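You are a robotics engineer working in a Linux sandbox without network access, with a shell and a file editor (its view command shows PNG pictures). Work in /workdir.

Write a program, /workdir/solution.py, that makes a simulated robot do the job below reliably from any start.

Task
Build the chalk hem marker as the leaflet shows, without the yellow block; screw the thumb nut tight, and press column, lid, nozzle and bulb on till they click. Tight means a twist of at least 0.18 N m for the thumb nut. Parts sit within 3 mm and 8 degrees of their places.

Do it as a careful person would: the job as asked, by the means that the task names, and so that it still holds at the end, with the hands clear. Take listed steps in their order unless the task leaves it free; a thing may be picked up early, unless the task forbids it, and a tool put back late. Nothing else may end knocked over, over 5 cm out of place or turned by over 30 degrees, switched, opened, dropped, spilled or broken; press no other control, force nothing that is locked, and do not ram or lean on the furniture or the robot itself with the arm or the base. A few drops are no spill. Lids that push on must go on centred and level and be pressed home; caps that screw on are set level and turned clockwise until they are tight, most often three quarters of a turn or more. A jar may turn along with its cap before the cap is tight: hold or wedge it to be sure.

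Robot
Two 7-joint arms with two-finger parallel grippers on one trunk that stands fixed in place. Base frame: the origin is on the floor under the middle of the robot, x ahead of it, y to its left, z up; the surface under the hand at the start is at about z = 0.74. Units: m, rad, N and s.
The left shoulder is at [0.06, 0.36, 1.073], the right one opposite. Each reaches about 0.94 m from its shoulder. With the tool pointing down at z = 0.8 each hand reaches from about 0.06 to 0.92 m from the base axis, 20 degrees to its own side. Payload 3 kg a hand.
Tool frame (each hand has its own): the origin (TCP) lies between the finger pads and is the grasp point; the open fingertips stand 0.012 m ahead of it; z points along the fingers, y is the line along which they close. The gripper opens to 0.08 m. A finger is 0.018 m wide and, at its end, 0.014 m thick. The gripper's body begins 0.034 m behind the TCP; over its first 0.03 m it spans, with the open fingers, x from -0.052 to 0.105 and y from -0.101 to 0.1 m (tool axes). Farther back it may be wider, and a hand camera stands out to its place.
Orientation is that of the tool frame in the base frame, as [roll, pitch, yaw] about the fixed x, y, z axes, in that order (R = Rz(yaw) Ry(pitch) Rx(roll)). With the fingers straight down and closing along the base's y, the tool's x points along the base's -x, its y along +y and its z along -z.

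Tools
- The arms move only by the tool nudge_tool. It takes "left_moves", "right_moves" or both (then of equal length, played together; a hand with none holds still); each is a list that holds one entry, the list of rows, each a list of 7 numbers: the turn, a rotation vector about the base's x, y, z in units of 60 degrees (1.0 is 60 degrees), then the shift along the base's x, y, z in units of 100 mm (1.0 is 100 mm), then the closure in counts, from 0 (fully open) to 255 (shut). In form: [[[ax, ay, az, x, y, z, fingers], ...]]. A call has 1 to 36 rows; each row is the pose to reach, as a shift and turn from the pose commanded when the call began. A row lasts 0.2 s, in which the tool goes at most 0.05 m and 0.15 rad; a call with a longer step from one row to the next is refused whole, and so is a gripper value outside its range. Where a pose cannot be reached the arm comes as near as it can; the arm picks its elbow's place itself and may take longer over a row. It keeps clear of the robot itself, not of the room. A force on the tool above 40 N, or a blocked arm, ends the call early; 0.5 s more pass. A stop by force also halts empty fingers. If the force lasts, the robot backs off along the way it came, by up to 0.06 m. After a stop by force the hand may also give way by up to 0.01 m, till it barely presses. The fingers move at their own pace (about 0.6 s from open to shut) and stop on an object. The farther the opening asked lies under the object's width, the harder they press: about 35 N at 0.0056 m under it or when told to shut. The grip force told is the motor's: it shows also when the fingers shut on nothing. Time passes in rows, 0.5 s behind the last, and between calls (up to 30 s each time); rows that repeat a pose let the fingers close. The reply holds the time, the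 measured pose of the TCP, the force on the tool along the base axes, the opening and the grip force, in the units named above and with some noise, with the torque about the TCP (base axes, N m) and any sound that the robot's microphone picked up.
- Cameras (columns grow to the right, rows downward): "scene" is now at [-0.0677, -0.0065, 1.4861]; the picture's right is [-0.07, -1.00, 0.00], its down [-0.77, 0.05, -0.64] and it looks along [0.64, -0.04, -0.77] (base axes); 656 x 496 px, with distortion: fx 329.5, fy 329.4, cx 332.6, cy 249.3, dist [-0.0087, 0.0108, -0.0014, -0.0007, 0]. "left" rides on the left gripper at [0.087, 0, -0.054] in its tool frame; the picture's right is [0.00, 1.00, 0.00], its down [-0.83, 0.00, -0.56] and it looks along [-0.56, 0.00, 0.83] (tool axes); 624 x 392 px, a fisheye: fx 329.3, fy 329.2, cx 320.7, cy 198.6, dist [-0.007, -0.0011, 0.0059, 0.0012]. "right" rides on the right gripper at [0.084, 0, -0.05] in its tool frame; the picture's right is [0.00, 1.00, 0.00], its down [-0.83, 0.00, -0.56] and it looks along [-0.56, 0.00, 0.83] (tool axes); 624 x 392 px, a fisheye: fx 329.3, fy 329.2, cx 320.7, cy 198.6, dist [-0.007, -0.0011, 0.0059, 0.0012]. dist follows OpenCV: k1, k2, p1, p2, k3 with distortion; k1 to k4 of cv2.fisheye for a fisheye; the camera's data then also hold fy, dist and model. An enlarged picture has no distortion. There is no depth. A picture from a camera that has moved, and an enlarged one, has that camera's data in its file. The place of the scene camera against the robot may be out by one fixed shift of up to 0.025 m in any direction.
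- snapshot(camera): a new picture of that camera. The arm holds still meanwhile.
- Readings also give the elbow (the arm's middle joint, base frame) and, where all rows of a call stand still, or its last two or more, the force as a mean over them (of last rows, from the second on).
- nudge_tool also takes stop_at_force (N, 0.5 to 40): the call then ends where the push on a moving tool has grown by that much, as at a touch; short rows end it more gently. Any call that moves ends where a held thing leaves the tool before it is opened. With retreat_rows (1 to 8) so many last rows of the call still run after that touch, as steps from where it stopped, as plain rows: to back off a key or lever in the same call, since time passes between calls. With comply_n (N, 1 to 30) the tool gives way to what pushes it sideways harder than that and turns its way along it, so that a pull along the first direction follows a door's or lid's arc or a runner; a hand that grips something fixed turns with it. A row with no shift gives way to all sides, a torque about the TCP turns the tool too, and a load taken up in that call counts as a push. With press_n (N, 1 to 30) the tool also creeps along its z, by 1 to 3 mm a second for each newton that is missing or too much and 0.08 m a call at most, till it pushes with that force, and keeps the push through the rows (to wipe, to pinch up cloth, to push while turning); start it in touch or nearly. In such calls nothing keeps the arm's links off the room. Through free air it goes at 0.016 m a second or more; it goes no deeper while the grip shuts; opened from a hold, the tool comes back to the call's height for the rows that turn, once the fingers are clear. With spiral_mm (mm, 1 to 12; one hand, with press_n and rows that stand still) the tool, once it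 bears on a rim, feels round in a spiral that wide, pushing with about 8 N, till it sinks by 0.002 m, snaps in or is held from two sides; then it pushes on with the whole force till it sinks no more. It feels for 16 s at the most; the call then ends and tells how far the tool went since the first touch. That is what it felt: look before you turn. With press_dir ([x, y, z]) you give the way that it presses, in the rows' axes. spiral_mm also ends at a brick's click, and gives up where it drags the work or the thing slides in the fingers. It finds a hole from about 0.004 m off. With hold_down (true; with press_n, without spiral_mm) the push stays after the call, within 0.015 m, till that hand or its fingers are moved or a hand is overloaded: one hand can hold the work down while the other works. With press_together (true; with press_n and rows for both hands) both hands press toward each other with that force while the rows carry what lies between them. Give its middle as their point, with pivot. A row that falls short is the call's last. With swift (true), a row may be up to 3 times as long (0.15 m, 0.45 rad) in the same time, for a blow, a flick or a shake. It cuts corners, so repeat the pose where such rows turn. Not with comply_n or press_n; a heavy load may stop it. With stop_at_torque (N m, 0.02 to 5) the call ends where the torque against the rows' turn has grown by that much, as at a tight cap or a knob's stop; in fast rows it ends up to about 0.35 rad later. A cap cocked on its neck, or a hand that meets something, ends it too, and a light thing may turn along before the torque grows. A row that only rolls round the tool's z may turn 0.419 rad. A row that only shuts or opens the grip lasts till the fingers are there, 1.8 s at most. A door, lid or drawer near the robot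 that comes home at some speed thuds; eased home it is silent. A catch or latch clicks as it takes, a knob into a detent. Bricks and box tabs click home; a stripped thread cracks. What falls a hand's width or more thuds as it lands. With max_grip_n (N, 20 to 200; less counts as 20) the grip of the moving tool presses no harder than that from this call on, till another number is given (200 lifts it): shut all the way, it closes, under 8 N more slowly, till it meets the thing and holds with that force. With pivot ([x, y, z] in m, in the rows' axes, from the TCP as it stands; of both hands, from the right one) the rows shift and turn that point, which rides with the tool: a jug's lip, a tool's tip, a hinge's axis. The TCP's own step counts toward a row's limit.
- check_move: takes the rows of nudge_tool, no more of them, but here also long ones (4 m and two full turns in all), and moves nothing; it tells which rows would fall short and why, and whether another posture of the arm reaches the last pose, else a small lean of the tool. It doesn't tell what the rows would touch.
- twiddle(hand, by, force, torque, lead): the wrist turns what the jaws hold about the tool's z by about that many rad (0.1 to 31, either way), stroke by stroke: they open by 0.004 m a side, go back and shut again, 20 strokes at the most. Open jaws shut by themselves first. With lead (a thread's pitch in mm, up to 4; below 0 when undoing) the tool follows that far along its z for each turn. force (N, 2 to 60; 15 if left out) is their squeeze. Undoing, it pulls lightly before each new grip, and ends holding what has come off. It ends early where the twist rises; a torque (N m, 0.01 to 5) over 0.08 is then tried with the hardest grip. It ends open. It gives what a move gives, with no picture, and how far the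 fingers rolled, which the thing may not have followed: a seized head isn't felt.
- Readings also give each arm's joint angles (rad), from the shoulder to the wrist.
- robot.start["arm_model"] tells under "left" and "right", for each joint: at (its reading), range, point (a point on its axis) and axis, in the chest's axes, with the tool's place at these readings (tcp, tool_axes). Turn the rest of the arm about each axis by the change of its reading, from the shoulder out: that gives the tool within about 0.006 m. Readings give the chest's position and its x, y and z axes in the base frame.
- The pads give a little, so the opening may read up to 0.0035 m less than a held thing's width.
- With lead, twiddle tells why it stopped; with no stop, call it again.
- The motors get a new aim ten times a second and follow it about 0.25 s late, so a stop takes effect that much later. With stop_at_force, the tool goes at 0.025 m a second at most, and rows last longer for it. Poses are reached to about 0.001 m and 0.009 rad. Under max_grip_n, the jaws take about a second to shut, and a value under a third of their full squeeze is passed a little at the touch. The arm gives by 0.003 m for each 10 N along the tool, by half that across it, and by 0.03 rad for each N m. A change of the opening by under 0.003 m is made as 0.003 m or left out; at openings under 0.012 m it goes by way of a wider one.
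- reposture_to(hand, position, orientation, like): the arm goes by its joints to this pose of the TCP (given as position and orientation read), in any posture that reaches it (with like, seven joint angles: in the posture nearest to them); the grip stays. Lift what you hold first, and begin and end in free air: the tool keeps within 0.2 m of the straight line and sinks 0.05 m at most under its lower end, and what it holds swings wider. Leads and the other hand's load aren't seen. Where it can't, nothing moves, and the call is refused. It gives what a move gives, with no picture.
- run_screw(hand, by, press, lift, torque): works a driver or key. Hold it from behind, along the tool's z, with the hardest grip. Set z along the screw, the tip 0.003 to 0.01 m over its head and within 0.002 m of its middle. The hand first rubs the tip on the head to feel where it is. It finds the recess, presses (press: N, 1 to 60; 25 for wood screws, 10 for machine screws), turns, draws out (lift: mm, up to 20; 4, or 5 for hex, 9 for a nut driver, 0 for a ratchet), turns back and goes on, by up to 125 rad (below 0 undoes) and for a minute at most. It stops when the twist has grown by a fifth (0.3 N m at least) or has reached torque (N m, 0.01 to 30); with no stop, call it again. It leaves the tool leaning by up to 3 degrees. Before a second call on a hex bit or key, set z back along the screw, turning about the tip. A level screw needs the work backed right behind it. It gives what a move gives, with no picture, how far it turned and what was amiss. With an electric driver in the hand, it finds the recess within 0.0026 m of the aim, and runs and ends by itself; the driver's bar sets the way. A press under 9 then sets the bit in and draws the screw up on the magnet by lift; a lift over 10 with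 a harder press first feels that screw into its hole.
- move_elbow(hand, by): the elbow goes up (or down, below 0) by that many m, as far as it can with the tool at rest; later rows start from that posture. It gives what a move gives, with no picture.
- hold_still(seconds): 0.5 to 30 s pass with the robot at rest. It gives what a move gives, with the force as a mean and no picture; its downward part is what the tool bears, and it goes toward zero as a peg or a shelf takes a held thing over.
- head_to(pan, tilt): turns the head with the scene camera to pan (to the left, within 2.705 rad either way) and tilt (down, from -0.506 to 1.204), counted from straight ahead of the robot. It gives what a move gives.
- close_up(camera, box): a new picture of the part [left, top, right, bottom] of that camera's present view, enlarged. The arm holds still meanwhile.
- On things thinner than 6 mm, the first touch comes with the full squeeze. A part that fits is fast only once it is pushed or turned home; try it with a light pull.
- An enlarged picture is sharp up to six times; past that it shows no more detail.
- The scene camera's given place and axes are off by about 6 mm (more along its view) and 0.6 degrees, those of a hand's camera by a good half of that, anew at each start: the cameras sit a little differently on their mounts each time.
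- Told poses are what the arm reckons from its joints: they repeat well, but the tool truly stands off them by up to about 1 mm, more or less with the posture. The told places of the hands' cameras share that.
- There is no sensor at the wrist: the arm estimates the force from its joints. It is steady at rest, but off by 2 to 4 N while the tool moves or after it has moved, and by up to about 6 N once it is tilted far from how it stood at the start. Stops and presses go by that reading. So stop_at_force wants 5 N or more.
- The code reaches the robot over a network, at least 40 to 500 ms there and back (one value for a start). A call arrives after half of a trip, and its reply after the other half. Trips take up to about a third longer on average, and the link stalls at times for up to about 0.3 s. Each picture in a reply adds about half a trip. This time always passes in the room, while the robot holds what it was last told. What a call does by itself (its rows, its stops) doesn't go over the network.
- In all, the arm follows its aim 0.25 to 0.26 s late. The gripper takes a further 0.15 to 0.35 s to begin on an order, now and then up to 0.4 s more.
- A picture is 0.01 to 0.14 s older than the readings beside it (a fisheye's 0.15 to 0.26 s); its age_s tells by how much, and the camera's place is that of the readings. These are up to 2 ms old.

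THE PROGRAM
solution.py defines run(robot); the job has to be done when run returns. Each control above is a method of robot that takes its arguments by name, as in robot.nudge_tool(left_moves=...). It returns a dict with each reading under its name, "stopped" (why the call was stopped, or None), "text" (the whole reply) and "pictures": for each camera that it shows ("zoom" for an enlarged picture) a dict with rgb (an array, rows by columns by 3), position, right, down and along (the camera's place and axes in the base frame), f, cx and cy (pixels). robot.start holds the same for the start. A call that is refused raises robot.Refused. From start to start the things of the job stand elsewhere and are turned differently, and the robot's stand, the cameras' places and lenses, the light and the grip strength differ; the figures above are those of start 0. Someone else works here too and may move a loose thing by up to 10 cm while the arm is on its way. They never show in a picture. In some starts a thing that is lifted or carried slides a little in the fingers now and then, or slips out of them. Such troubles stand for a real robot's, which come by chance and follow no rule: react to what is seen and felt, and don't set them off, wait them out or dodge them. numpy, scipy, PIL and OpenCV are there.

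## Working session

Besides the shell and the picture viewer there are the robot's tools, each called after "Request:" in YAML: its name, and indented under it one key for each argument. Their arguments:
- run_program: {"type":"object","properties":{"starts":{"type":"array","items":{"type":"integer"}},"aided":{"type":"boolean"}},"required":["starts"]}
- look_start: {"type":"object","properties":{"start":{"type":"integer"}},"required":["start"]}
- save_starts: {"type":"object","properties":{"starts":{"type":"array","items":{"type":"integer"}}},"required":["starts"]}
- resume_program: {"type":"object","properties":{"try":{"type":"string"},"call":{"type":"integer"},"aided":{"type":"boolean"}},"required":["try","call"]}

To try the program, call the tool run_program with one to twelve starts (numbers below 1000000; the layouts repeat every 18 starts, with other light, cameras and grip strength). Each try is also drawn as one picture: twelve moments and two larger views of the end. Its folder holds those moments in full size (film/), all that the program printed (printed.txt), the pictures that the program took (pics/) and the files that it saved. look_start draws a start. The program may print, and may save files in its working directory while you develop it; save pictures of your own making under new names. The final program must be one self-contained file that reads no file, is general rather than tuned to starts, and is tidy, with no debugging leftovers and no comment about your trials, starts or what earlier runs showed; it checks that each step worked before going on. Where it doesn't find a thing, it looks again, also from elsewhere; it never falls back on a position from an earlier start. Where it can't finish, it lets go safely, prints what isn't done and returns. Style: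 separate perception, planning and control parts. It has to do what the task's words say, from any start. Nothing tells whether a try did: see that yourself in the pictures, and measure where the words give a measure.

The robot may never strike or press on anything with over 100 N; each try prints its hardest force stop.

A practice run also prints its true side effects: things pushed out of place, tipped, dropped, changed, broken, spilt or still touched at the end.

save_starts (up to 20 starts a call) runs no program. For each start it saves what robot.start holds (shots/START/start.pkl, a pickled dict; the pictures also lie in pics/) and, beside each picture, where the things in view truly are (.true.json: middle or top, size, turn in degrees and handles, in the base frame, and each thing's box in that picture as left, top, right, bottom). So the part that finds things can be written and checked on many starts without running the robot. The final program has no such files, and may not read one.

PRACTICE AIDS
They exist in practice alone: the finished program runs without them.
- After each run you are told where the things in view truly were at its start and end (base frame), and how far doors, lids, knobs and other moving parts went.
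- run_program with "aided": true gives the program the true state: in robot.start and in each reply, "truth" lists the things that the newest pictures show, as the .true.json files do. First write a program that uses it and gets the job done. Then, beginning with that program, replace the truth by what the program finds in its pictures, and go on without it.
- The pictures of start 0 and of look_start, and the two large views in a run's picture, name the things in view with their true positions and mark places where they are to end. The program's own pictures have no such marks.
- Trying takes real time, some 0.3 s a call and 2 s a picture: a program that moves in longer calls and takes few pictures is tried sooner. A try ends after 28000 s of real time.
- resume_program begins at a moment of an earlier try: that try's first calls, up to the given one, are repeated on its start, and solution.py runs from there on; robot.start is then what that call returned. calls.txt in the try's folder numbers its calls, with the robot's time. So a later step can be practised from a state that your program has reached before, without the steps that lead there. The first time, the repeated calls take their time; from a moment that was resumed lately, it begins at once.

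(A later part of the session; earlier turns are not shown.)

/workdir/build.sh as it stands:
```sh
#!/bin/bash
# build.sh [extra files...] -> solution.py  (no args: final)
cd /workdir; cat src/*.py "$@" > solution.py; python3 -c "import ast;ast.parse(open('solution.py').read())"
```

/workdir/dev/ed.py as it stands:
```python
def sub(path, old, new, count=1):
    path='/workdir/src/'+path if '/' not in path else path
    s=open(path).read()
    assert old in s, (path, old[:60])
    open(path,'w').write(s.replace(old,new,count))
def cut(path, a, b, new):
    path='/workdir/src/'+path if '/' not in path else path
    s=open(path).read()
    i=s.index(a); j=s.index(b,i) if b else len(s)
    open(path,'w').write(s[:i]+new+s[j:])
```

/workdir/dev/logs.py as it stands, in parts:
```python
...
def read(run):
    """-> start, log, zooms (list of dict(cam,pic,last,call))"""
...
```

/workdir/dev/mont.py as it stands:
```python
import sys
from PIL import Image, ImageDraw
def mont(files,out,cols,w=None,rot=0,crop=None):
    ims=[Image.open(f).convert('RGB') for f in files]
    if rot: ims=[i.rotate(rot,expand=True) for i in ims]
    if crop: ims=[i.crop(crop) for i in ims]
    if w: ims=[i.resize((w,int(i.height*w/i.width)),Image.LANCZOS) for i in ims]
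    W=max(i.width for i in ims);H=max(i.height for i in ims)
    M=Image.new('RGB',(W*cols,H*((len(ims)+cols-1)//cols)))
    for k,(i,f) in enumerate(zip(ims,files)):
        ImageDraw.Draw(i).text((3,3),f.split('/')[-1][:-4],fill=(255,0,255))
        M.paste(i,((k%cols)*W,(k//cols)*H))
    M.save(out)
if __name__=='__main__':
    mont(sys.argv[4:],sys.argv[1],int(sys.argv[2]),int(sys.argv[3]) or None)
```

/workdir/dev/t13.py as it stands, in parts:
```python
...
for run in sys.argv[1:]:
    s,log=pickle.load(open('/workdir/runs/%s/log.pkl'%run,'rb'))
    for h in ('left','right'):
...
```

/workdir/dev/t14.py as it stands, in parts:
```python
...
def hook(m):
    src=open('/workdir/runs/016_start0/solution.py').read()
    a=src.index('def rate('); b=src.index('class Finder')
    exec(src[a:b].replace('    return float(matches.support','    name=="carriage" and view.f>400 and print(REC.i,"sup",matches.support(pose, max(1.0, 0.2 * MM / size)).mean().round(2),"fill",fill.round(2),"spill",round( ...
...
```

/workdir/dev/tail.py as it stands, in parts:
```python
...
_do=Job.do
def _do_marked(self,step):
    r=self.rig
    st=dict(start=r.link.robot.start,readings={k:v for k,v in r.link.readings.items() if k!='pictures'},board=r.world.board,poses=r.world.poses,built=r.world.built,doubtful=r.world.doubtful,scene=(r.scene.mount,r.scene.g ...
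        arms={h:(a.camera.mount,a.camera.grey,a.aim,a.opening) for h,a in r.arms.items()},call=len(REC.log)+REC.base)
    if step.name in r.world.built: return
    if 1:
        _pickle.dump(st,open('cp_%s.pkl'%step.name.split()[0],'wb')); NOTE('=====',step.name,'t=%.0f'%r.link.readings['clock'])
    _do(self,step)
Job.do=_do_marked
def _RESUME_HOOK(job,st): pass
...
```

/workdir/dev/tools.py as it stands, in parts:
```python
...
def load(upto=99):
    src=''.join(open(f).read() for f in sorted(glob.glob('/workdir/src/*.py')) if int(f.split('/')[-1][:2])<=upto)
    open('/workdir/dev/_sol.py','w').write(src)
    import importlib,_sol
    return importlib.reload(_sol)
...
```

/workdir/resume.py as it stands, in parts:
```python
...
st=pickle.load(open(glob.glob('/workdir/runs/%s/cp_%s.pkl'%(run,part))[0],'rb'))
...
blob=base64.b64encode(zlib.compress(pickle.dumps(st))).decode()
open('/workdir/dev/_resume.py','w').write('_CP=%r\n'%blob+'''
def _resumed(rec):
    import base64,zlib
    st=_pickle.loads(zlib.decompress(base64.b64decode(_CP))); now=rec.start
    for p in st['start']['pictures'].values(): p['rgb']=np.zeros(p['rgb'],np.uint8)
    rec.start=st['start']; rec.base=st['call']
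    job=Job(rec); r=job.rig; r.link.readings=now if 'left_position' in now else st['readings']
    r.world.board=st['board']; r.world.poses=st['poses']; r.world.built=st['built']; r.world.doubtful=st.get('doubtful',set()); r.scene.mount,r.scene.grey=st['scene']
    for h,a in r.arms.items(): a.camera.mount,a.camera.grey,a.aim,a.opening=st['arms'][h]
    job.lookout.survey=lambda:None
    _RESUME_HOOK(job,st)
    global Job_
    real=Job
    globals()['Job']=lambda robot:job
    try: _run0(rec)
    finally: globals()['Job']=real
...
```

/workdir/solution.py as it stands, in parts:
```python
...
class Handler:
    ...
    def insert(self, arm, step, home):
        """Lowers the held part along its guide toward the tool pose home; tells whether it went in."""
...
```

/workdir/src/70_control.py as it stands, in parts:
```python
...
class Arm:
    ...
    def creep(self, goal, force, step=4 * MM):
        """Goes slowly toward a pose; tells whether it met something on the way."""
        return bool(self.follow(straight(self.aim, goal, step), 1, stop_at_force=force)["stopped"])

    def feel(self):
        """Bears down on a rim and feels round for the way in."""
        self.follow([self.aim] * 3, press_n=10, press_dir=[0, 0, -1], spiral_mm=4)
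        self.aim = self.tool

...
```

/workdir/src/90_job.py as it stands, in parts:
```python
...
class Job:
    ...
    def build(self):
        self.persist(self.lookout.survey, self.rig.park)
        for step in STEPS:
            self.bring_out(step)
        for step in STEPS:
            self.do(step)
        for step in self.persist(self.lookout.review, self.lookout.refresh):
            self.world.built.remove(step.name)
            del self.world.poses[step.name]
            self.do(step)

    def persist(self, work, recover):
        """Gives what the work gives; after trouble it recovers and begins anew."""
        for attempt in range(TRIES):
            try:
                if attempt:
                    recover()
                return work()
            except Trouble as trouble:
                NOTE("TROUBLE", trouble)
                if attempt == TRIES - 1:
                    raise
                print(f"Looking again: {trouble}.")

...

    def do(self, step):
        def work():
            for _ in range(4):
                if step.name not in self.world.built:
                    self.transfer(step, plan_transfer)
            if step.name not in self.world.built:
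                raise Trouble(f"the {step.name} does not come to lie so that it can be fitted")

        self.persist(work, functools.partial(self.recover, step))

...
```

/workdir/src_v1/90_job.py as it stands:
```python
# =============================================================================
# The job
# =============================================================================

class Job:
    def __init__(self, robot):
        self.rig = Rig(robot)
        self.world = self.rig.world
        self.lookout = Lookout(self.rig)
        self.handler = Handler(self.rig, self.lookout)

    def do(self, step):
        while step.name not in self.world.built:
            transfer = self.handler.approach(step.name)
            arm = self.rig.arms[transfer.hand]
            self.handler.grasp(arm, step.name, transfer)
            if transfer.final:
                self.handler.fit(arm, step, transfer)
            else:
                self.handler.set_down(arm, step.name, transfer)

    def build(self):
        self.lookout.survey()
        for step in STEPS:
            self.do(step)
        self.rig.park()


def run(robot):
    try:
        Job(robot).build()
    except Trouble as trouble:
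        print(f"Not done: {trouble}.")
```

```bash
cd /workdir/dev && cat > /tmp/e4.py <<'EOF'
import sys; sys.path.insert(0,'/workdir/dev')
from ed import *
sub('90_job.py','''            del self.world.poses[step.name]
            self.do(step)

    def persist(self, work, recover):''','''            del self.world.poses[step.name]
            self.do(step, troubled=True)

    def persist(self, work, recover, troubled=False):''')
sub('90_job.py','if attempt:','if troubled or attempt:')
sub('90_job.py','def do(self, step):','def do(self, step, troubled=False):')
sub('90_job.py','functools.partial(self.recover, step))','functools.partial(self.recover, step), troubled)')
sub('/workdir/dev/tail.py','def _do_marked(self,step):','def _do_marked(self,step,troubled=False):')
sub('/workdir/dev/tail.py','    _do(self,step)\n','    _do(self,step,troubled)\n')
sub('/workdir/dev/tail.py',"call=len(REC.log)+REC.base)","call=len(REC.log)+REC.base,fast=self.handler.fast)")
sub('/workdir/resume.py',"    job.lookout.survey=lambda:None\n","    job.lookout.survey=lambda:None; job.handler.fast=st.get('fast',set())\n")
EOF
python3 /tmp/e4.py && cd /workdir && ./build.sh dev/tail.py && cat > dev/undefined.py <<'EOF'
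"""crude check for undefined globals / attributes in solution.py"""
import ast,builtins,sys,symtable
src=open('/workdir/solution.py').read(); t=symtable.symtable(src,'s','exec'); top={s.get_name() for s in t.get_symbols() if s.is_assigned() or s.is_imported() or s.is_namespace()}
used=set()
def walk(x):
    for s in x.get_symbols():
        if s.is_referenced() and (s.is_global() or x is t):
            used.add(s.get_name())
            if s.get_name() not in top and not hasattr(builtins,s.get_name()): print('undefined',s.get_name(),'in',x.get_name())
    for c in x.get_children(): walk(c)
walk(t); print('unused',sorted(top-used))
tree=ast.parse(src); defs={n.name for n in ast.walk(tree) if isinstance(n,ast.FunctionDef)}; attrs={n.attr for n in ast.walk(tree) if isinstance(n,ast.Attribute) and isinstance(n.ctx,ast.Load)}
print('unused methods',sorted(d for d in defs if d not in attrs and d not in used and d not in {n.id for n in ast.walk(tree) if isinstance(n,ast.Name)} and not d.startswith('__')))
stores={n.attr for n in ast.walk(tree) if isinstance(n,ast.Attribute) and isinstance(n.ctx,ast.Store)}|{n.target.id for n in ast.walk(tree) if isinstance(n,ast.AnnAssign)}|{x.id for c in ast.walk(tree) if isinstance(c,ast.ClassDef) for n in c.body if isinstance(n,ast.Assign) for x in n.targets if isinstance(x,ast.Name)}
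own=('self','arm','world','rig','lookout','handler','link','model','step','shape','view','transfer','grip')
print('unknown attrs',sorted({n.attr for n in ast.walk(tree) if isinstance(n,ast.Attribute) and (getattr(n.value,'id',None) in own or getattr(n.value,'attr',None) in own) and n.attr not in defs|stores}))
EOF
python3 dev/undefined.py
```

```text
undefined REC in NOTE
undefined REC in DRAW
undefined REC in _do_marked
unused ['SOUND', '_RESUME_HOOK', '_tb', 'side']
unused methods ['_RESUME_HOOK']
unknown attrs []
```

Request:
run_program:
  starts: [19,20,22,23,24,25,26,28,29,30,32,33]
  aided: true

```text
start 19: the program ran to its end; ended at 783 s after 370 calls; force stops 0; side effects: none; picture: runs/019_start19/film.png
truly, at the start (base frame, m): hem marker base middle [0.682, 0.056, 0.763], turned -91.0 degrees; blue gauge block middle [0.468, 0.281, 0.758], turned 67.0 degrees; red gauge block middle [0.655, 0.438, 0.756], turned 74.0 degrees; marker carriage middle [0.519, 0.048, 0.764], turned 165.0 degrees; top sleeve middle [0.531, 0.24, 0.76], turned 8.0 degrees; chalk jar middle [0.568, -0.109, 0.77], turned -18.0 degrees; chalk sieve middle [0.719, -0.154, 0.755], turned -79.0 degrees; feed pipe middle [0.73, -0.27, 0.759], turned 29.0 degrees; scale column middle [0.735, 0.204, 0.811], turned -91.0 degrees; thumb nut middle [0.513, 0.419, 0.754], turned 20.0 degrees; jar lid middle [0.568, -0.231, 0.756], turned 179.0 degrees; fan nozzle middle [0.524, -0.28, 0.76], turned -173.0 degrees; puffer bulb middle [0.781, -0.1, 0.766], turned -110.0 degrees; yellow gauge block middle [0.737, 0.294, 0.759], turned -81.0 degrees; hem marker work board middle [0.642, 0.056, 0.75], turned -91.0 degrees; hem marker leaflet middle [0.952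, 0.1, 0.873], turned -92.0 degrees
truly, at the end (base frame, m): hem marker base middle [0.672, 0.056, 0.763], turned -90.0 degrees; blue gauge block middle [0.685, 0.008, 0.795], turned 0.0 degrees; red gauge block middle [0.684, 0.009, 0.816], turned 0.0 degrees; marker carriage middle [0.674, 0.054, 0.838], turned -91.0 degrees; top sleeve middle [0.684, 0.008, 0.864], turned -90.0 degrees; chalk jar middle [0.689, 0.052, 0.849], turned 50.0 degrees; chalk sieve middle [0.689, 0.053, 0.86], turned -164.0 degrees; feed pipe middle [0.669, 0.052, 0.879], turned -93.0 degrees; scale column middle [0.684, 0.008, 0.826], turned 180.0 degrees; thumb nut middle [0.684, 0.008, 0.88], turned 140.0 degrees; jar lid middle [0.689, 0.052, 0.87], turned 79.0 degrees; fan nozzle middle [0.635, 0.053, 0.853], turned -91.0 degrees; puffer bulb middle [0.689, 0.1, 0.856], turned 139.0 degrees; yellow gauge block middle [0.737, 0.295, 0.759], turned -81.0 degrees
Looking again: the blue block does not sit in its place.
Looking again: the jar does not sit in its place.
Looking again: the bulb does not sit in its place.
The hem marker is built.
real 1618 s, cpu 130 s

start 20: the program ran to its end; ended at 772 s after 340 calls; force stops 0; side effects: none; picture: runs/019_start20/film.png
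truly, at the start (base frame, m): hem marker base middle [0.636, -0.08, 0.763], turned -89.0 degrees; blue gauge block middle [0.678, 0.329, 0.76], turned 32.0 degrees; red gauge block middle [0.467, 0.248, 0.756], turned -9.0 degrees; marker carriage middle [0.527, -0.256, 0.764], turned 87.0 degrees; top sleeve middle [0.456, 0.035, 0.76], turned 172.0 degrees; chalk jar middle [0.443, -0.179, 0.77], turned -24.0 degrees; chalk sieve middle [0.611, -0.406, 0.755], turned 23.0 degrees; feed pipe middle [0.5, -0.382, 0.759], turned 3.0 degrees; scale column middle [0.684, 0.07, 0.811], turned -89.0 degrees; thumb nut middle [0.589, 0.267, 0.754], turned 96.0 degrees; jar lid middle [0.595, -0.462, 0.756], turned 11.0 degrees; fan nozzle middle [0.732, -0.328, 0.76], turned 106.0 degrees; puffer bulb middle [0.489, -0.055, 0.766], turned -154.0 degrees; hem marker work board middle [0.596, -0.081, 0.75], turned -89.0 degrees; yellow gauge block middle [0.683, 0.16, 0.759], turned -79.0 degrees
truly, at the end (base frame, m): hem marker base middle [0.633, -0.083, 0.763], turned -87.0 degrees; blue gauge block middle [0.648, -0.13, 0.795], turned -87.0 degrees; red gauge block middle [0.648, -0.13, 0.816], turned 92.0 degrees; marker carriage middle [0.635, -0.086, 0.838], turned -87.0 degrees; top sleeve middle [0.648, -0.131, 0.864], turned 180.0 degrees; chalk jar middle [0.65, -0.086, 0.849], turned 38.0 degrees; chalk sieve middle [0.651, -0.086, 0.86], turned -31.0 degrees; feed pipe middle [0.63, -0.087, 0.879], turned 94.0 degrees; scale column middle [0.648, -0.131, 0.826], turned -87.0 degrees; thumb nut middle [0.648, -0.131, 0.88], turned -42.0 degrees; jar lid middle [0.65, -0.086, 0.87], turned 31.0 degrees; fan nozzle middle [0.596, -0.089, 0.852], turned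 -87.0 degrees; puffer bulb middle [0.647, -0.039, 0.856], turned 148.0 degrees; yellow gauge block middle [0.683, 0.16, 0.759], turned -79.0 degrees
The hem marker is built.
real 1532 s, cpu 123 s

start 22: the program ran to its end; ended at 739 s after 358 calls; force stops 0; side effects: none; picture: runs/019_start22/film.png
truly, at the start (base frame, m): hem marker base middle [0.583, -0.051, 0.763], turned -91.0 degrees; blue gauge block middle [0.674, 0.311, 0.763], turned 129.0 degrees; red gauge block middle [0.565, 0.168, 0.756], turned 99.0 degrees; marker carriage middle [0.419, -0.071, 0.764], turned 157.0 degrees; top sleeve middle [0.394, 0.064, 0.76], turned -103.0 degrees; chalk jar middle [0.53, -0.167, 0.77], turned -122.0 degrees; chalk sieve middle [0.589, -0.368, 0.755], turned 57.0 degrees; feed pipe middle [0.508, -0.348, 0.759], turned -8.0 degrees; scale column middle [0.637, 0.098, 0.811], turned -91.0 degrees; thumb nut middle [0.713, 0.193, 0.753], turned 40.0 degrees; jar lid middle [0.433, -0.425, 0.756], turned -71.0 degrees; fan nozzle middle [0.502, -0.427, 0.76], turned -158.0 degrees; puffer bulb middle [0.698, 0.12, 0.766], turned -91.0 degrees; yellow gauge block middle [0.638, 0.188, 0.759], turned -81.0 degrees; hem marker work board middle [0.543, -0.05, 0.75], turned -91.0 degrees
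truly, at the end (base frame, m): hem marker base middle [0.583, -0.051, 0.763], turned -92.0 degrees; blue gauge block middle [0.593, -0.1, 0.795], turned -2.0 degrees; red gauge block middle [0.593, -0.099, 0.816], turned -2.0 degrees; marker carriage middle [0.584, -0.053, 0.838], turned -92.0 degrees; top sleeve middle [0.593, -0.1, 0.864], turned 178.0 degrees; chalk jar middle [0.598, -0.056, 0.849], turned -67.0 degrees; chalk sieve middle [0.597, -0.055, 0.86], turned 102.0 degrees; feed pipe middle [0.578, -0.055, 0.879], turned -93.0 degrees; scale column middle [0.593, -0.1, 0.826], turned 178.0 degrees; thumb nut middle [0.593, -0.1, 0.88], turned -58.0 degrees; jar lid middle [0.598, -0.056, 0.87], turned -16.0 degrees; fan nozzle middle [0.545, -0.054, 0.852], turned -93.0 degrees; puffer bulb middle [0.601, -0.008, 0.856], turned 95.0 degrees; yellow gauge block middle [0.638, 0.188, 0.759], turned -81.0 degrees
Looking again: the nozzle does not sit in its place.
The hem marker is built.
real 1447 s, cpu 90 s

start 23: the program ran to its end; ended at 758 s after 380 calls; force stops 0; side effects: none; picture: runs/019_start23/film.png
truly, at the start (base frame, m): hem marker base middle [0.735, 0.06, 0.763], turned -90.0 degrees; blue gauge block middle [0.572, 0.281, 0.763], turned -38.0 degrees; red gauge block middle [0.794, 0.41, 0.756], turned -148.0 degrees; marker carriage middle [0.581, 0.148, 0.764], turned -87.0 degrees; top sleeve middle [0.829, 0.12, 0.76], turned 20.0 degrees; chalk jar middle [0.545, -0.084, 0.77], turned -156.0 degrees; chalk sieve middle [0.658, -0.268, 0.755], turned 115.0 degrees; feed pipe middle [0.86, -0.175, 0.755], turned 165.0 degrees; scale column middle [0.785, 0.21, 0.811], turned -90.0 degrees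; thumb nut middle [0.761, 0.357, 0.754], turned 140.0 degrees; jar lid middle [0.737, -0.327, 0.756], turned 14.0 degrees; fan nozzle middle [0.659, -0.17, 0.76], turned -74.0 degrees; puffer bulb middle [0.846, -0.073, 0.766], turned 102.0 degrees; yellow gauge block middle [0.785, 0.3, 0.759], turned -80.0 degrees; hem marker work board middle [0.695, 0.06, 0.75], turned -90.0 degrees
truly, at the end (base frame, m): hem marker base middle [0.734, 0.06, 0.763], turned -91.0 degrees; blue gauge block middle [0.746, 0.012, 0.795], turned 179.0 degrees; red gauge block middle [0.746, 0.012, 0.816], turned 89.0 degrees; marker carriage middle [0.736, 0.058, 0.838], turned -91.0 degrees; top sleeve middle [0.746, 0.012, 0.864], turned 89.0 degrees; chalk jar middle [0.751, 0.057, 0.849], turned -171.0 degrees; chalk sieve middle [0.751, 0.057, 0.86], turned 9.0 degrees; feed pipe middle [0.875, -0.18, 0.746], turned 145.0 degrees; scale column middle [0.746, 0.012, 0.826], turned 179.0 degrees; thumb nut middle [0.746, 0.012, 0.88], turned -129.0 degrees; jar lid middle [0.751, 0.057, 0.87], turned 60.0 degrees; fan nozzle middle [0.697, 0.057, 0.852], turned -91.0 degrees; puffer bulb middle [0.846, -0.074, 0.766], turned 101.0 degrees; yellow gauge block middle [0.785, 0.3, 0.759], turned -80.0 degrees
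Looking again: there is no way to take the pipe.
Looking again: there is no way to take the pipe.
Looking again: there is no way to take the pipe.
Looking again: there is no way to take the pipe.
Looking again: there is no way to take the pipe.
Giving up: there is no way to take the pipe.
Not done; not fitted: pipe, bulb.
real 1496 s, cpu 116 s

start 24: the program ran to its end; ended at 1147 s after 436 calls; force stops 0; side effects: none; picture: runs/019_start24/film.png
truly, at the start (base frame, m): hem marker base middle [0.676, -0.076, 0.763], turned -23.0 degrees; blue gauge block middle [0.533, 0.297, 0.763], turned 23.0 degrees; red gauge block middle [0.545, 0.346, 0.756], turned -140.0 degrees; marker carriage middle [0.493, 0.044, 0.764], turned -89.0 degrees; top sleeve middle [0.555, 0.16, 0.76], turned -102.0 degrees; chalk jar middle [0.467, -0.193, 0.765], turned -116.0 degrees; chalk sieve middle [0.824, -0.246, 0.746], turned -27.0 degrees; feed pipe middle [0.514, -0.336, 0.759], turned 125.0 degrees; scale column middle [0.735, 0.11, 0.811], turned -90.0 degrees; thumb nut middle [0.76, 0.337, 0.754], turned 107.0 degrees; jar lid middle [0.62, -0.307, 0.756], turned 39.0 degrees; fan nozzle middle [0.587, -0.447, 0.758], turned -78.0 degrees; puffer bulb middle [0.859, -0.225, 0.757], turned 180.0 degrees; yellow gauge block middle [0.735, 0.2, 0.759], turned -80.0 degrees; hem marker work board middle [0.645, -0.04, 0.75], turned -90.0 degrees
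truly, at the end (base frame, m): hem marker base middle [0.676, -0.07, 0.763], turned -31.0 degrees; blue gauge block middle [0.723, -0.085, 0.795], turned 58.0 degrees; red gauge block middle [0.723, -0.084, 0.816], turned -32.0 degrees; marker carriage middle [0.678, -0.069, 0.838], turned -32.0 degrees; top sleeve middle [0.723, -0.085, 0.864], turned 55.0 degrees; chalk jar middle [0.688, -0.058, 0.849], turned 33.0 degrees; chalk sieve middle [0.688, -0.057, 0.86], turned 102.0 degrees; feed pipe middle [0.677, -0.075, 0.879], turned -32.0 degrees; scale column middle [0.723, -0.085, 0.826], turned -121.0 degrees; thumb nut middle [0.723, -0.085, 0.88], turned -55.0 degrees; jar lid middle [0.688, -0.058, 0.87], turned -128.0 degrees; fan nozzle middle [0.659, -0.103, 0.852], turned -32.0 degrees; puffer bulb middle [0.859, -0.225, 0.757], turned 180.0 degrees; yellow gauge block middle [0.735, 0.2, 0.759], turned -80.0 degrees
Looking again: the carriage is not where it was.
Looking again: there is no way to take the bulb.
Looking again: there is no way to take the bulb.
Looking again: there is no way to take the bulb.
Looking again: there is no way to take the bulb.
Looking again: there is no way to take the bulb.
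Giving up: there is no way to take the bulb.
Not done; not fitted: bulb.
real 1966 s, cpu 319 s

start 25: the program ran to its end; ended at 1015 s after 419 calls; force stops 1, the hardest at 42 N; side effects: none; picture: runs/019_start25/film.png
truly, at the start (base frame, m): hem marker base middle [0.563, 0.028, 0.763], turned 33.0 degrees; blue gauge block middle [0.733, 0.172, 0.763], turned -42.0 degrees; red gauge block middle [0.671, 0.244, 0.756], turned -44.0 degrees; marker carriage middle [0.5, -0.19, 0.764], turned 1.0 degrees; top sleeve middle [0.751, 0.007, 0.76], turned 163.0 degrees; chalk jar middle [0.614, -0.21, 0.77], turned 100.0 degrees; chalk sieve middle [0.745, -0.355, 0.755], turned 114.0 degrees; feed pipe middle [0.462, -0.262, 0.755], turned 98.0 degrees; scale column middle [0.687, 0.106, 0.811], turned -87.0 degrees; thumb nut middle [0.592, 0.222, 0.754], turned 83.0 degrees; jar lid middle [0.501, -0.382, 0.756], turned -25.0 degrees; fan nozzle middle [0.626, -0.353, 0.76], turned 73.0 degrees; puffer bulb middle [0.746, 0.11, 0.766], turned -38.0 degrees; yellow gauge block middle [0.682, 0.196, 0.759], turned -77.0 degrees; hem marker work board middle [0.605, -0.049, 0.75], turned -87.0 degrees
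truly, at the end (base frame, m): hem marker base middle [0.563, 0.028, 0.763], turned 32.0 degrees; blue gauge block middle [0.597, 0.064, 0.795], turned -58.0 degrees; red gauge block middle [0.597, 0.064, 0.816], turned 32.0 degrees; marker carriage middle [0.564, 0.03, 0.838], turned 32.0 degrees; top sleeve middle [0.598, 0.064, 0.864], turned -148.0 degrees; chalk jar middle [0.558, 0.044, 0.849], turned 135.0 degrees; chalk sieve middle [0.559, 0.044, 0.86], turned 161.0 degrees; feed pipe middle [0.569, 0.027, 0.879], turned 30.0 degrees; scale column middle [0.597, 0.064, 0.826], turned -58.0 degrees; thumb nut middle [0.597, 0.064, 0.88], turned -14.0 degrees; jar lid middle [0.558, 0.044, 0.87], turned -127.0 degrees; fan nozzle middle [0.586, -0.002, 0.852], turned 32.0 degrees; puffer bulb middle [0.517, 0.019, 0.856], turned -159.0 degrees; yellow gauge block middle [0.682, 0.196, 0.759], turned -77.0 degrees
Looking again: there is no way to take the pipe.
Looking again: there is no way to take the pipe.
Looking again: there is no way to take the pipe.
Looking again: there is no way to take the pipe.
Looking again: there is no way to take the pipe.
The hem marker is built.
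real 2070 s, cpu 413 s

start 26: the program ran to its end; ended at 849 s after 372 calls; force stops 0; side effects: none; picture: runs/019_start26/film.png
truly, at the start (base frame, m): hem marker base middle [0.621, 0.062, 0.763], turned 103.0 degrees; blue gauge block middle [0.501, 0.322, 0.763], turned -2.0 degrees; red gauge block middle [0.737, 0.478, 0.756], turned 61.0 degrees; marker carriage middle [0.499, 0.116, 0.764], turned -90.0 degrees; top sleeve middle [0.438, 0.276, 0.76], turned 136.0 degrees; chalk jar middle [0.773, 0.1, 0.765], turned -174.0 degrees; chalk sieve middle [0.562, -0.217, 0.755], turned 131.0 degrees; feed pipe middle [0.621, -0.183, 0.759], turned -169.0 degrees; scale column middle [0.685, 0.26, 0.811], turned -90.0 degrees; thumb nut middle [0.482, 0.407, 0.754], turned 46.0 degrees; jar lid middle [0.557, -0.277, 0.756], turned 113.0 degrees; fan nozzle middle [0.503, -0.23, 0.76], turned -21.0 degrees; puffer bulb middle [0.771, -0.01, 0.759], turned 69.0 degrees; hem marker work board middle [0.595, 0.11, 0.75], turned -90.0 degrees; yellow gauge block middle [0.685, 0.35, 0.759], turned -80.0 degrees
truly, at the end (base frame, m): hem marker base middle [0.621, 0.063, 0.763], turned 103.0 degrees; blue gauge block middle [0.598, 0.106, 0.795], turned -169.0 degrees; red gauge block middle [0.599, 0.106, 0.816], turned -77.0 degrees; marker carriage middle [0.619, 0.064, 0.838], turned 103.0 degrees; top sleeve middle [0.598, 0.107, 0.864], turned -77.0 degrees; chalk jar middle [0.604, 0.063, 0.849], turned 97.0 degrees; chalk sieve middle [0.603, 0.063, 0.86], turned -151.0 degrees; feed pipe middle [0.624, 0.068, 0.879], turned -77.0 degrees; scale column middle [0.598, 0.107, 0.826], turned 103.0 degrees; thumb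 nut middle [0.598, 0.107, 0.88], turned 178.0 degrees; jar lid middle [0.604, 0.063, 0.87], turned 65.0 degrees; fan nozzle middle [0.656, 0.075, 0.852], turned 103.0 degrees; puffer bulb middle [0.615, 0.016, 0.856], turned -132.0 degrees; yellow gauge block middle [0.685, 0.35, 0.759], turned -80.0 degrees; hem marker leaflet middle [0.934, 0.188, 0.873], turned -96.0 degrees
Looking again: the lid is not where it seemed to be.
The hem marker is built.
real 1601 s, cpu 114 s

start 28: the program ran to its end; ended at 1078 s after 511 calls; force stops 0; side effects: none; picture: runs/019_start28/film.png
truly, at the start (base frame, m): hem marker base middle [0.682, 0.047, 0.763], turned -90.0 degrees; blue gauge block middle [0.634, 0.404, 0.763], turned 19.0 degrees; red gauge block middle [0.722, 0.41, 0.756], turned 12.0 degrees; marker carriage middle [0.52, 0.052, 0.764], turned -136.0 degrees; top sleeve middle [0.643, -0.072, 0.76], turned -19.0 degrees; chalk jar middle [0.49, 0.159, 0.77], turned -165.0 degrees; chalk sieve middle [0.673, -0.261, 0.755], turned -10.0 degrees; feed pipe middle [0.504, -0.215, 0.759], turned -66.0 degrees; scale column middle [0.732, 0.197, 0.811], turned -90.0 degrees; thumb nut middle [0.538, 0.332, 0.754], turned 75.0 degrees; jar lid middle [0.799, -0.195, 0.756], turned 36.0 degrees; fan nozzle middle [0.723, -0.296, 0.76], turned 168.0 degrees; puffer bulb middle [0.861, 0.067, 0.757], turned 116.0 degrees; yellow gauge block middle [0.732, 0.287, 0.759], turned -80.0 degrees; hem marker work board middle [0.642, 0.047, 0.75], turned -90.0 degrees
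truly, at the end (base frame, m): hem marker base middle [0.678, 0.042, 0.763], turned -85.0 degrees; blue gauge block middle [0.694, -0.005, 0.795], turned 94.0 degrees; red gauge block middle [0.694, -0.004, 0.816], turned -86.0 degrees; marker carriage middle [0.68, 0.04, 0.838], turned -87.0 degrees; top sleeve middle [0.694, -0.005, 0.864], turned -86.0 degrees; chalk jar middle [0.695, 0.039, 0.849], turned 180.0 degrees; chalk sieve middle [0.695, 0.04, 0.86], turned 62.0 degrees; feed pipe middle [0.676, 0.037, 0.879], turned -86.0 degrees; scale column middle [0.694, -0.005, 0.826], turned -176.0 degrees; thumb nut middle [0.694, -0.005, 0.88], turned -130.0 degrees; jar lid middle [0.695, 0.039, 0.87], turned 57.0 degrees; fan nozzle middle [0.642, 0.036, 0.853], turned -86.0 degrees; puffer bulb middle [0.692, 0.087, 0.856], turned -18.0 degrees; yellow gauge block middle [0.732, 0.287, 0.759], turned -80.0 degrees
Looking again: the part slipped out of the left hand.
Looking again: the blue block does not sit in its place.
Looking again: the part slipped out of the right hand.
Looking again: the part slipped out of the left hand.
The hem marker is built.
real 1915 s, cpu 158 s

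start 29: the program ran to its end; ended at 845 s after 400 calls; force stops 0; side effects: none; picture: runs/019_start29/film.png
truly, at the start (base frame, m): hem marker base middle [0.585, 0.01, 0.763], turned -90.0 degrees; blue gauge block middle [0.694, 0.239, 0.763], turned -121.0 degrees; red gauge block middle [0.41, 0.296, 0.756], turned -44.0 degrees; marker carriage middle [0.425, 0.023, 0.764], turned -130.0 degrees; top sleeve middle [0.396, -0.08, 0.76], turned -150.0 degrees; chalk jar middle [0.393, -0.173, 0.77], turned -148.0 degrees; chalk sieve middle [0.469, -0.283, 0.755], turned -42.0 degrees; feed pipe middle [0.52, -0.383, 0.755], turned 151.0 degrees; scale column middle [0.635, 0.16, 0.811], turned -90.0 degrees; thumb nut middle [0.564, 0.237, 0.754], turned -19.0 degrees; jar lid middle [0.622, -0.372, 0.756], turned -146.0 degrees; fan nozzle middle [0.534, -0.253, 0.76], turned -84.0 degrees; puffer bulb middle [0.777, -0.003, 0.757], turned -118.0 degrees; yellow gauge block middle [0.635, 0.25, 0.759], turned -80.0 degrees; hem marker work board middle [0.545, 0.01, 0.75], turned -90.0 degrees
truly, at the end (base frame, m): hem marker base middle [0.58, 0.01, 0.763], turned -92.0 degrees; blue gauge block middle [0.59, -0.039, 0.795], turned 87.0 degrees; red gauge block middle [0.59, -0.038, 0.816], turned 87.0 degrees; marker carriage middle [0.582, 0.008, 0.838], turned -93.0 degrees; top sleeve middle [0.59, -0.039, 0.864], turned 87.0 degrees; chalk jar middle [0.596, 0.005, 0.849], turned -62.0 degrees; chalk sieve middle [0.595, 0.005, 0.86], turned -66.0 degrees; feed pipe middle [0.576, 0.006, 0.879], turned -94.0 degrees; scale column middle [0.59, -0.038, 0.826], turned 177.0 degrees; thumb nut middle [0.59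, -0.038, 0.88], turned -16.0 degrees; jar lid middle [0.596, 0.005, 0.87], turned -150.0 degrees; fan nozzle middle [0.543, 0.008, 0.853], turned -93.0 degrees; puffer bulb middle [0.599, 0.053, 0.856], turned -167.0 degrees; yellow gauge block middle [0.635, 0.25, 0.759], turned -80.0 degrees
Looking again: the nut does not sit in its place.
The hem marker is built.
real 1577 s, cpu 162 s

start 30: the program ran to its end; ended at 824 s after 400 calls; force stops 0; side effects: none; picture: runs/019_start30/film.png
truly, at the start (base frame, m): hem marker base middle [0.537, -0.036, 0.763], turned -88.0 degrees; blue gauge block middle [0.357, 0.218, 0.763], turned 162.0 degrees; red gauge block middle [0.43, 0.209, 0.756], turned -98.0 degrees; marker carriage middle [0.406, 0.11, 0.764], turned 177.0 degrees; top sleeve middle [0.568, 0.161, 0.76], turned -64.0 degrees; chalk jar middle [0.356, -0.09, 0.77], turned -13.0 degrees; chalk sieve middle [0.477, -0.243, 0.755], turned 72.0 degrees; feed pipe middle [0.355, -0.283, 0.759], turned -174.0 degrees; scale column middle [0.582, 0.116, 0.811], turned -88.0 degrees; thumb nut middle [0.549, 0.289, 0.754], turned 107.0 degrees; jar lid middle [0.382, -0.371, 0.756], turned 1.0 degrees; fan nozzle middle [0.597, -0.368, 0.76], turned -176.0 degrees; puffer bulb middle [0.625, -0.121, 0.766], turned 129.0 degrees; yellow gauge block middle [0.579, 0.205, 0.759], turned -78.0 degrees; hem marker leaflet middle [0.812, 0.065, 0.873], turned -94.0 degrees; hem marker work board middle [0.497, -0.037, 0.75], turned -88.0 degrees
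truly, at the end (base frame, m): hem marker base middle [0.535, -0.036, 0.763], turned -90.0 degrees; blue gauge block middle [0.548, -0.084, 0.795], turned -91.0 degrees; red gauge block middle [0.548, -0.084, 0.816], turned -91.0 degrees; marker carriage middle [0.537, -0.038, 0.838], turned -90.0 degrees; top sleeve middle [0.547, -0.084, 0.864], turned 179.0 degrees; chalk jar middle [0.552, -0.039, 0.849], turned 95.0 degrees; feed pipe middle [0.532, -0.038, 0.879], turned 90.0 degrees; scale column middle [0.548, -0.084, 0.826], turned -180.0 degrees; thumb nut middle [0.548, -0.084, 0.88], turned -40.0 degrees; jar lid middle [0.552, -0.039, 0.87], turned -179.0 degrees; fan nozzle middle [0.498, -0.039, 0.853], turned -91.0 degrees; puffer bulb middle [0.595, -0.139, 0.766], turned -179.0 degrees; yellow gauge block middle [0.579, 0.206, 0.759], turned -78.0 degrees
Looking again: the fingers did not close on the bulb.
Looking again: the part slipped out of the right hand.
Looking again: the right hand was stopped on its way.
Looking again: the fingers did not close on the bulb.
Looking again: the fingers did not close on the bulb.
Giving up: the fingers did not close on the bulb.
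Not done; not fitted: bulb.
real 1572 s, cpu 129 s

start 32: the program ran to its end; ended at 747 s after 340 calls; force stops 0; side effects: none; picture: runs/019_start32/film.png
truly, at the start (base frame, m): hem marker base middle [0.537, -0.012, 0.763], turned -90.0 degrees; blue gauge block middle [0.547, 0.277, 0.763], turned 144.0 degrees; red gauge block middle [0.479, 0.329, 0.756], turned -177.0 degrees; marker carriage middle [0.349, 0.035, 0.764], turned 80.0 degrees; top sleeve middle [0.635, 0.075, 0.76], turned -82.0 degrees; chalk jar middle [0.348, -0.135, 0.77], turned -32.0 degrees; chalk sieve middle [0.46, -0.429, 0.75], turned 2.0 degrees; feed pipe middle [0.379, -0.353, 0.759], turned -64.0 degrees; scale column middle [0.587, 0.138, 0.811], turned -90.0 degrees; thumb nut middle [0.447, 0.196, 0.754], turned -178.0 degrees; jar lid middle [0.425, -0.263, 0.756], turned -166.0 degrees; fan nozzle middle [0.661, -0.298, 0.758], turned 0.0 degrees; puffer bulb middle [0.466, -0.132, 0.766], turned 176.0 degrees; yellow gauge block middle [0.586, 0.228, 0.759], turned -80.0 degrees; hem marker leaflet middle [0.85, -0.082, 0.873], turned -82.0 degrees; hem marker work board middle [0.497, -0.012, 0.75], turned -90.0 degrees
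truly, at the end (base frame, m): hem marker base middle [0.537, -0.013, 0.763], turned -89.0 degrees; blue gauge block middle [0.55, -0.061, 0.795], turned 1.0 degrees; red gauge block middle [0.55, -0.061, 0.816], turned -89.0 degrees; marker carriage middle [0.538, -0.015, 0.837], turned -89.0 degrees; top sleeve middle [0.635, 0.075, 0.76], turned -82.0 degrees; chalk jar middle [0.348, -0.135, 0.77], turned -32.0 degrees; chalk sieve middle [0.46, -0.429, 0.75], turned 2.0 degrees; feed pipe middle [0.379, -0.353, 0.759], turned -64.0 degrees; scale column middle [0.55, -0.061, 0.826], turned -179.0 degrees; thumb nut middle [0.447, 0.196, 0.754], turned -178.0 degrees; jar lid middle [0.425, -0.263, 0.756], turned -166.0 degrees; fan nozzle middle [0.661, -0.298, 0.758], turned 0.0 degrees; puffer bulb middle [0.466, -0.132, 0.766], turned 176.0 degrees; yellow gauge block middle [0.586, 0.228, 0.759], turned -80.0 degrees
Looking again: the part slipped out of the left hand.
Looking again: the part slipped out of the left hand.
Looking again: the carriage does not sit in its place.
Looking again: the carriage is nowhere to be seen.
Looking again: the carriage is nowhere to be seen.
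Looking again: the carriage is not where it seemed to be.
Giving up: the carriage is nowhere to be seen.
Not done; not fitted: carriage, sleeve, nut, jar, sieve, lid, nozzle, pipe, bulb.
real 1224 s, cpu 167 s

start 33: the program ran to its end; ended at 837 s after 392 calls; force stops 2, the hardest at 49 N; side effects: none; picture: runs/019_start33/film.png
truly, at the start (base frame, m): hem marker base middle [0.54, -0.048, 0.763], turned -88.0 degrees; blue gauge block middle [0.478, 0.262, 0.763], turned 135.0 degrees; red gauge block middle [0.32, 0.222, 0.752], turned -176.0 degrees; marker carriage middle [0.374, -0.037, 0.764], turned -14.0 degrees; top sleeve middle [0.326, 0.053, 0.757], turned 138.0 degrees; chalk jar middle [0.413, 0.079, 0.77], turned -24.0 degrees; chalk sieve middle [0.495, -0.421, 0.755], turned 137.0 degrees; feed pipe middle [0.588, -0.367, 0.759], turned 87.0 degrees; scale column middle [0.585, 0.103, 0.811], turned -88.0 degrees; thumb nut middle [0.606, 0.258, 0.754], turned 143.0 degrees; jar lid middle [0.516, -0.29, 0.756], turned 162.0 degrees; fan nozzle middle [0.413, -0.301, 0.76], turned 93.0 degrees; puffer bulb middle [0.377, -0.169, 0.766], turned -152.0 degrees; yellow gauge block middle [0.582, 0.193, 0.759], turned -78.0 degrees; hem marker work board middle [0.5, -0.05, 0.75], turned -88.0 degrees; hem marker leaflet middle [0.849, -0.098, 0.873], turned -105.0 degrees
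truly, at the end (base frame, m): hem marker base middle [0.539, -0.049, 0.763], turned -91.0 degrees; blue gauge block middle [0.55, -0.097, 0.795], turned -1.0 degrees; red gauge block middle [0.55, -0.097, 0.816], turned -90.0 degrees; marker carriage middle [0.54, -0.051, 0.838], turned -91.0 degrees; top sleeve middle [0.55, -0.098, 0.864], turned -1.0 degrees; chalk jar middle [0.555, -0.054, 0.849], turned -34.0 degrees; chalk sieve middle [0.555, -0.053, 0.86], turned -137.0 degrees; feed pipe middle [0.534, -0.053, 0.879], turned 89.0 degrees; scale column middle [0.55, -0.097, 0.826], turned 90.0 degrees; thumb nut middle [0.55, -0.097, 0.88], turned -74.0 degrees; jar lid middle [0.555, -0.054, 0.87], turned 72.0 degrees; fan nozzle middle [0.501, -0.053, 0.852], turned -90.0 degrees; puffer bulb middle [0.555, -0.005, 0.856], turned 68.0 degrees; yellow gauge block middle [0.582, 0.193, 0.759], turned -78.0 degrees
Looking again: the column does not show between the fingers.
Looking again: the part slipped out of the right hand.
The hem marker is built.
real 1649 s, cpu 105 s
```

```bash
cd /workdir && cat > dev/tr.py <<'EOF'
"""tr.py RUNGLOB [before] [max]: notes around troubles, force stops, leaning"""
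import sys,glob,pickle,re
n=int(sys.argv[2]) if len(sys.argv)>2 else 3; mx=int(sys.argv[3]) if len(sys.argv)>3 else 3
for d in sorted(glob.glob('/workdir/runs/'+sys.argv[1])):
    L=open(d+'/notes.txt').read().splitlines(); print('##',d.split('/')[-1]); last=-1
    for i in [i for i,l in enumerate(L) if 'TROUBLE' in l][:mx]:
        for j in range(max(i-n,last+1),i+1): print('  ',L[j].replace('array','')[:170])
        last=i; print()
    try: s,log=pickle.load(open(d+'/log.pkl','rb'))
    except Exception: continue
    for i,(nm,k,r) in enumerate(log,1):
        if isinstance(r,str): print('  !',i,nm,r[:150]); continue
        ex=[x for x in r if 'leant' in x]
        st=r.get('stopped') or ''
        if ex or (st and 'stop_at_force' not in k and 'spiral_mm' not in k) or 'above' in st or r.get('heard') not in (None,'snap'): print('  !',i,ex,st[:130],r.get('heard'))
EOF
python3 dev/tr.py '019_start[12][0-9]' 2 2 | head -120
```

```text
## 019_start19
   [57] feel d-4.5 -2.9 42.3 r-0.3 -0.2 -0.4 {'stopped': 'stopped in row 3 (left hand): it sank and bears again, or is held from two sides; the commanded pose is now the mea
   [60] seated blue block 0.34 0.3 201 d0.1 -1.7 1.6 r0.5 -0.2 -2.2
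   [60] TROUBLE the blue block does not sit in its place

   [225] down False d-0.2 -0.1 -0.2 r-0.1 -0.2 0.2 [-2.7, 1.1, 7.2] None
   [228] seated jar 0.3 0.33 299 d-0.2 -0.7 0.1 r-0.4 0.2 -0.0
   [228] TROUBLE the jar does not sit in its place

## 019_start20
  ! 319 [] stopped in row 2 (right hand): the held thing left the tool; the commanded pose is now the measured one None
## 019_start22
   [282] press 22 d1.5 0.2 -0.5 r-0.0 -0.1 0.0 [1.3, -1.8, 1.7] None
   [285] seated nozzle 0.37 0.34 200 d0.2 0.2 0.2 r-0.3 0.3 -0.5
   [285] TROUBLE the nozzle does not sit in its place

## 019_start23
   [296] ===== pipe t=611
   [300] study pipe [[(0.91, 90), (0.86, 91)], [(0.91, 90), (0.86, 91)]] d-0.1 1.3 0.5 r0.4 1.0 0.1
   [300] TROUBLE there is no way to take the pipe

   [310] on guide 0.0 d0.1 0.2 -0.0 r0.0 1.4 -0.1
   [315] study pipe [[(0.88, 89), (0.85, 91)], [(0.88, 89), (0.85, 91)]] d0.1 1.2 0.2 r0.0 1.1 -0.3
   [315] TROUBLE there is no way to take the pipe

## 019_start24
   [214] held jar 0.82 d0.3 0.0 0.3 r-0.2 0.5 -0.2
   [215] guide carriage 0.24 357 d0.3 2.1 0.0 r0.0 -0.0 0.2
   [215] TROUBLE the carriage is not where it was

   [345] ===== bulb t=789
   [350] study bulb [[(0.96, 78), (0.96, 78)], [(0.96, 78), (0.95, 78)]] d0.3 0.3 0.1 r-0.1 0.2 -0.3
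   [350] TROUBLE there is no way to take the bulb

## 019_start25
   [279] ===== pipe t=576
   [284] study pipe [[(0.65, 87), (0.42, 87)], [(0.46, 159), (0.63, 170)]] d0.3 1.6 -1.5 r-11.3 2.6 -3.8
   [284] TROUBLE there is no way to take the pipe

   [294] on guide 0.01 d0.2 0.0 0.2 r-0.4 -0.2 0.5
   [299] study pipe [[(0.71, 70), (0.53, 70)], [(0.59, 110), (0.71, 109)]] d-1.2 0.8 -1.6 r-0.9 -0.1 1.0
   [299] TROUBLE there is no way to take the pipe

  ! 395 [] stopped in row 2 (left hand): the held thing left the tool; the commanded pose is now the measured one None
## 019_start26
   [243] ===== lid t=556
   [248] study lid [[(0.29, 0), (0.48, 0)]] d0.3 0.3 -0.1 r0.1 0.0 -0.2
   [248] TROUBLE the lid is not where it seemed to be

  ! 347 [] stopped in row 2 (right hand): the held thing left the tool; the commanded pose is now the measured one None
## 019_start28
   [57] inspect blue block (0.93, ([ 1. ,  0.3, -0.9]), 0.6)
   [61] grasp blue block False 0.0251 27.1 d0.4 0.9 0.2 r-0.1 -0.0 0.0
   [63] TROUBLE the part slipped out of the left hand

   [94] feel d-0.3 -2.2 11.1 r1.7 0.2 -1.8 {'the left tool went since the first touch': [-0.0006, -0.0013, -0.0799]}
   [97] seated blue block 1.0 0.0 16 d0.4 0.2 -0.9 r0.1 0.0 0.3
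   [97] TROUBLE the blue block does not sit in its place

  ! 63 [] stopped in row 16 (left hand): the held thing left the tool; the commanded pose is now the measured one None
  ! 335 [] stopped in row 6 (right hand): the held thing left the tool; the commanded pose is now the measured one None
  ! 461 []  thud
## 019_start29
   [240] twist 0.16 0.0289 0.22 [ 0.5946 -0.0406  0.8889] None
   [243] seated nut 0.14 0.15 383 d0.6 -1.6 1.3 r0.9 0.3 0.0
   [243] TROUBLE the nut does not sit in its place
```

```bash
cd /workdir && python3 dev/mont.py /tmp/m.png 4 400 runs/019_start19/d060_* runs/019_start19/d228_* runs/019_start22/d285_* runs/019_start24/d215_* runs/019_start26/d248_* runs/019_start28/d097_* runs/019_start29/d243_* && for s in 19 20 22 23 24 25 26 28 29 30 32 33; do echo -n "$s: "; grep seated runs/019_start$s/notes.txt | awk '{n=($4=="block")?5:4; printf "%s %s/%s  ", substr($3,1,3), $n, $(n+1)}'; echo; done
```

```text
19: col 0.91/0.91  blu 0.34/0.3  blu 0.97/0.96  red 0.94/0.91  car 0.69/0.64  sle 0.86/0.89  nut 0.52/0.65  jar 0.3/0.33  jar 0.87/0.8  sie 0.9/0.88  lid 0.84/0.84  noz 0.84/0.87  pip 0.98/0.94  bul 0.29/0.13  bul 0.98/0.96  nut 0.75/0.79  jar 0.84/0.75  lid 0.9/0.87  noz 0.82/0.85  pip 0.99/0.95  bul 0.97/0.98  
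20: col 0.95/0.95  blu 0.99/0.96  red 0.96/0.92  car 0.78/0.73  sle 0.91/0.91  nut 0.56/0.71  jar 0.89/0.83  sie 0.84/0.82  lid 0.86/0.85  noz 0.79/0.84  pip 0.99/0.94  bul 1.0/0.99  nut 0.66/0.79  jar 0.87/0.75  lid 0.84/0.85  noz 0.84/0.63  pip 0.98/0.94  bul 0.97/0.96  
22: col 0.96/0.96  blu 0.91/0.91  red 0.94/0.9  car 0.81/0.78  sle 0.93/0.95  nut 0.87/0.82  jar 0.88/0.81  sie 0.82/0.77  lid 0.91/0.89  noz 0.37/0.34  noz 0.82/0.85  pip 0.99/0.94  bul 0.97/0.97  nut 0.88/0.87  jar 0.78/0.73  lid 0.89/0.84  noz 0.94/0.94  pip 0.93/0.88  bul 0.98/0.97  
23: col 0.94/0.94  blu 0.93/0.94  red 0.93/0.93  car 0.69/0.66  sle 0.93/0.81  nut 0.61/0.72  jar 0.84/0.8  sie 0.85/0.86  lid 0.83/0.8  noz 0.78/0.82  
24: col 0.91/0.91  blu 0.92/0.93  red 0.96/0.92  car 0.78/0.72  sle 0.94/0.95  nut 0.86/0.82  jar 0.85/0.83  sie 0.87/0.83  lid 0.89/0.88  noz 0.78/0.82  pip 0.93/0.92  
25: col 0.92/0.92  blu 0.98/0.99  red 0.98/0.98  car 0.79/0.74  sle 0.88/0.89  nut 0.55/0.67  jar 0.83/0.8  sie 0.84/0.81  lid 0.9/0.87  noz 0.81/0.84  pip 0.96/0.93  bul 1.0/0.99  nut 0.6/0.71  jar 0.79/0.73  lid 0.89/0.86  noz 0.86/0.73  pip 0.97/0.94  bul 1.0/0.99  
26: col 0.92/0.92  blu 0.99/0.93  red 0.97/0.94  car 0.81/0.78  sle 0.85/0.84  nut 0.51/0.67  jar 0.84/0.78  sie 0.88/0.85  lid 0.83/0.81  noz 0.81/0.85  pip 0.96/0.93  bul 1.0/1.0  nut 0.72/0.83  jar 0.92/0.88  lid 0.9/0.9  noz 0.78/0.0  pip 0.78/0.73  bul 0.96/0.96  noz 0.81/0.71  
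28: col 0.94/0.94  blu 1.0/0.0  blu 0.87/0.85  red 0.95/0.92  car 0.8/0.68  sle 0.88/0.9  nut 0.54/0.67  jar 0.82/0.78  sie 0.81/0.8  lid 0.87/0.84  noz 0.85/0.87  pip 0.99/0.94  bul 1.0/0.99  nut 0.71/0.75  jar 0.74/0.59  lid 0.89/0.88  noz 0.86/0.87  pip 1.0/0.89  bul 0.99/0.99  
29: col 0.9/0.9  blu 0.89/0.9  red 0.92/0.88  car 0.68/0.63  sle 0.93/0.93  nut 0.14/0.15  nut 0.57/0.69  jar 0.85/0.82  sie 0.82/0.8  lid 0.87/0.86  noz 0.62/0.52  pip 0.84/0.68  bul 0.97/0.95  nut 0.73/0.85  jar 0.85/0.72  lid 0.86/0.82  noz 0.89/0.91  pip 0.98/0.86  bul 0.98/0.97  
30: col 0.87/0.87  blu 0.93/0.93  red 0.91/0.9  car 0.61/0.59  sle 0.82/0.87  nut 0.55/0.67  jar 0.81/0.75  sie 0.81/0.76  lid 0.8/0.74  noz 0.84/0.9  pip 0.99/0.96  
32: col 0.97/0.97  blu 0.49/0.48  red 0.99/0.94  car 0.29/0.28  
33: col 0.97/0.95  blu 0.47/0.46  red 0.95/0.84  car 0.77/0.75  sle 0.84/0.87  nut 0.52/0.63  jar 0.83/0.8  sie 0.84/0.82  lid 0.88/0.87  noz 0.84/0.87  pip 0.99/0.94  bul 0.96/0.95  nut 0.66/0.75  jar 0.88/0.8  lid 0.82/0.68  noz 0.87/0.0  pip 1.0/0.79  bul 0.94/0.94  noz 0.82/0.72  
```

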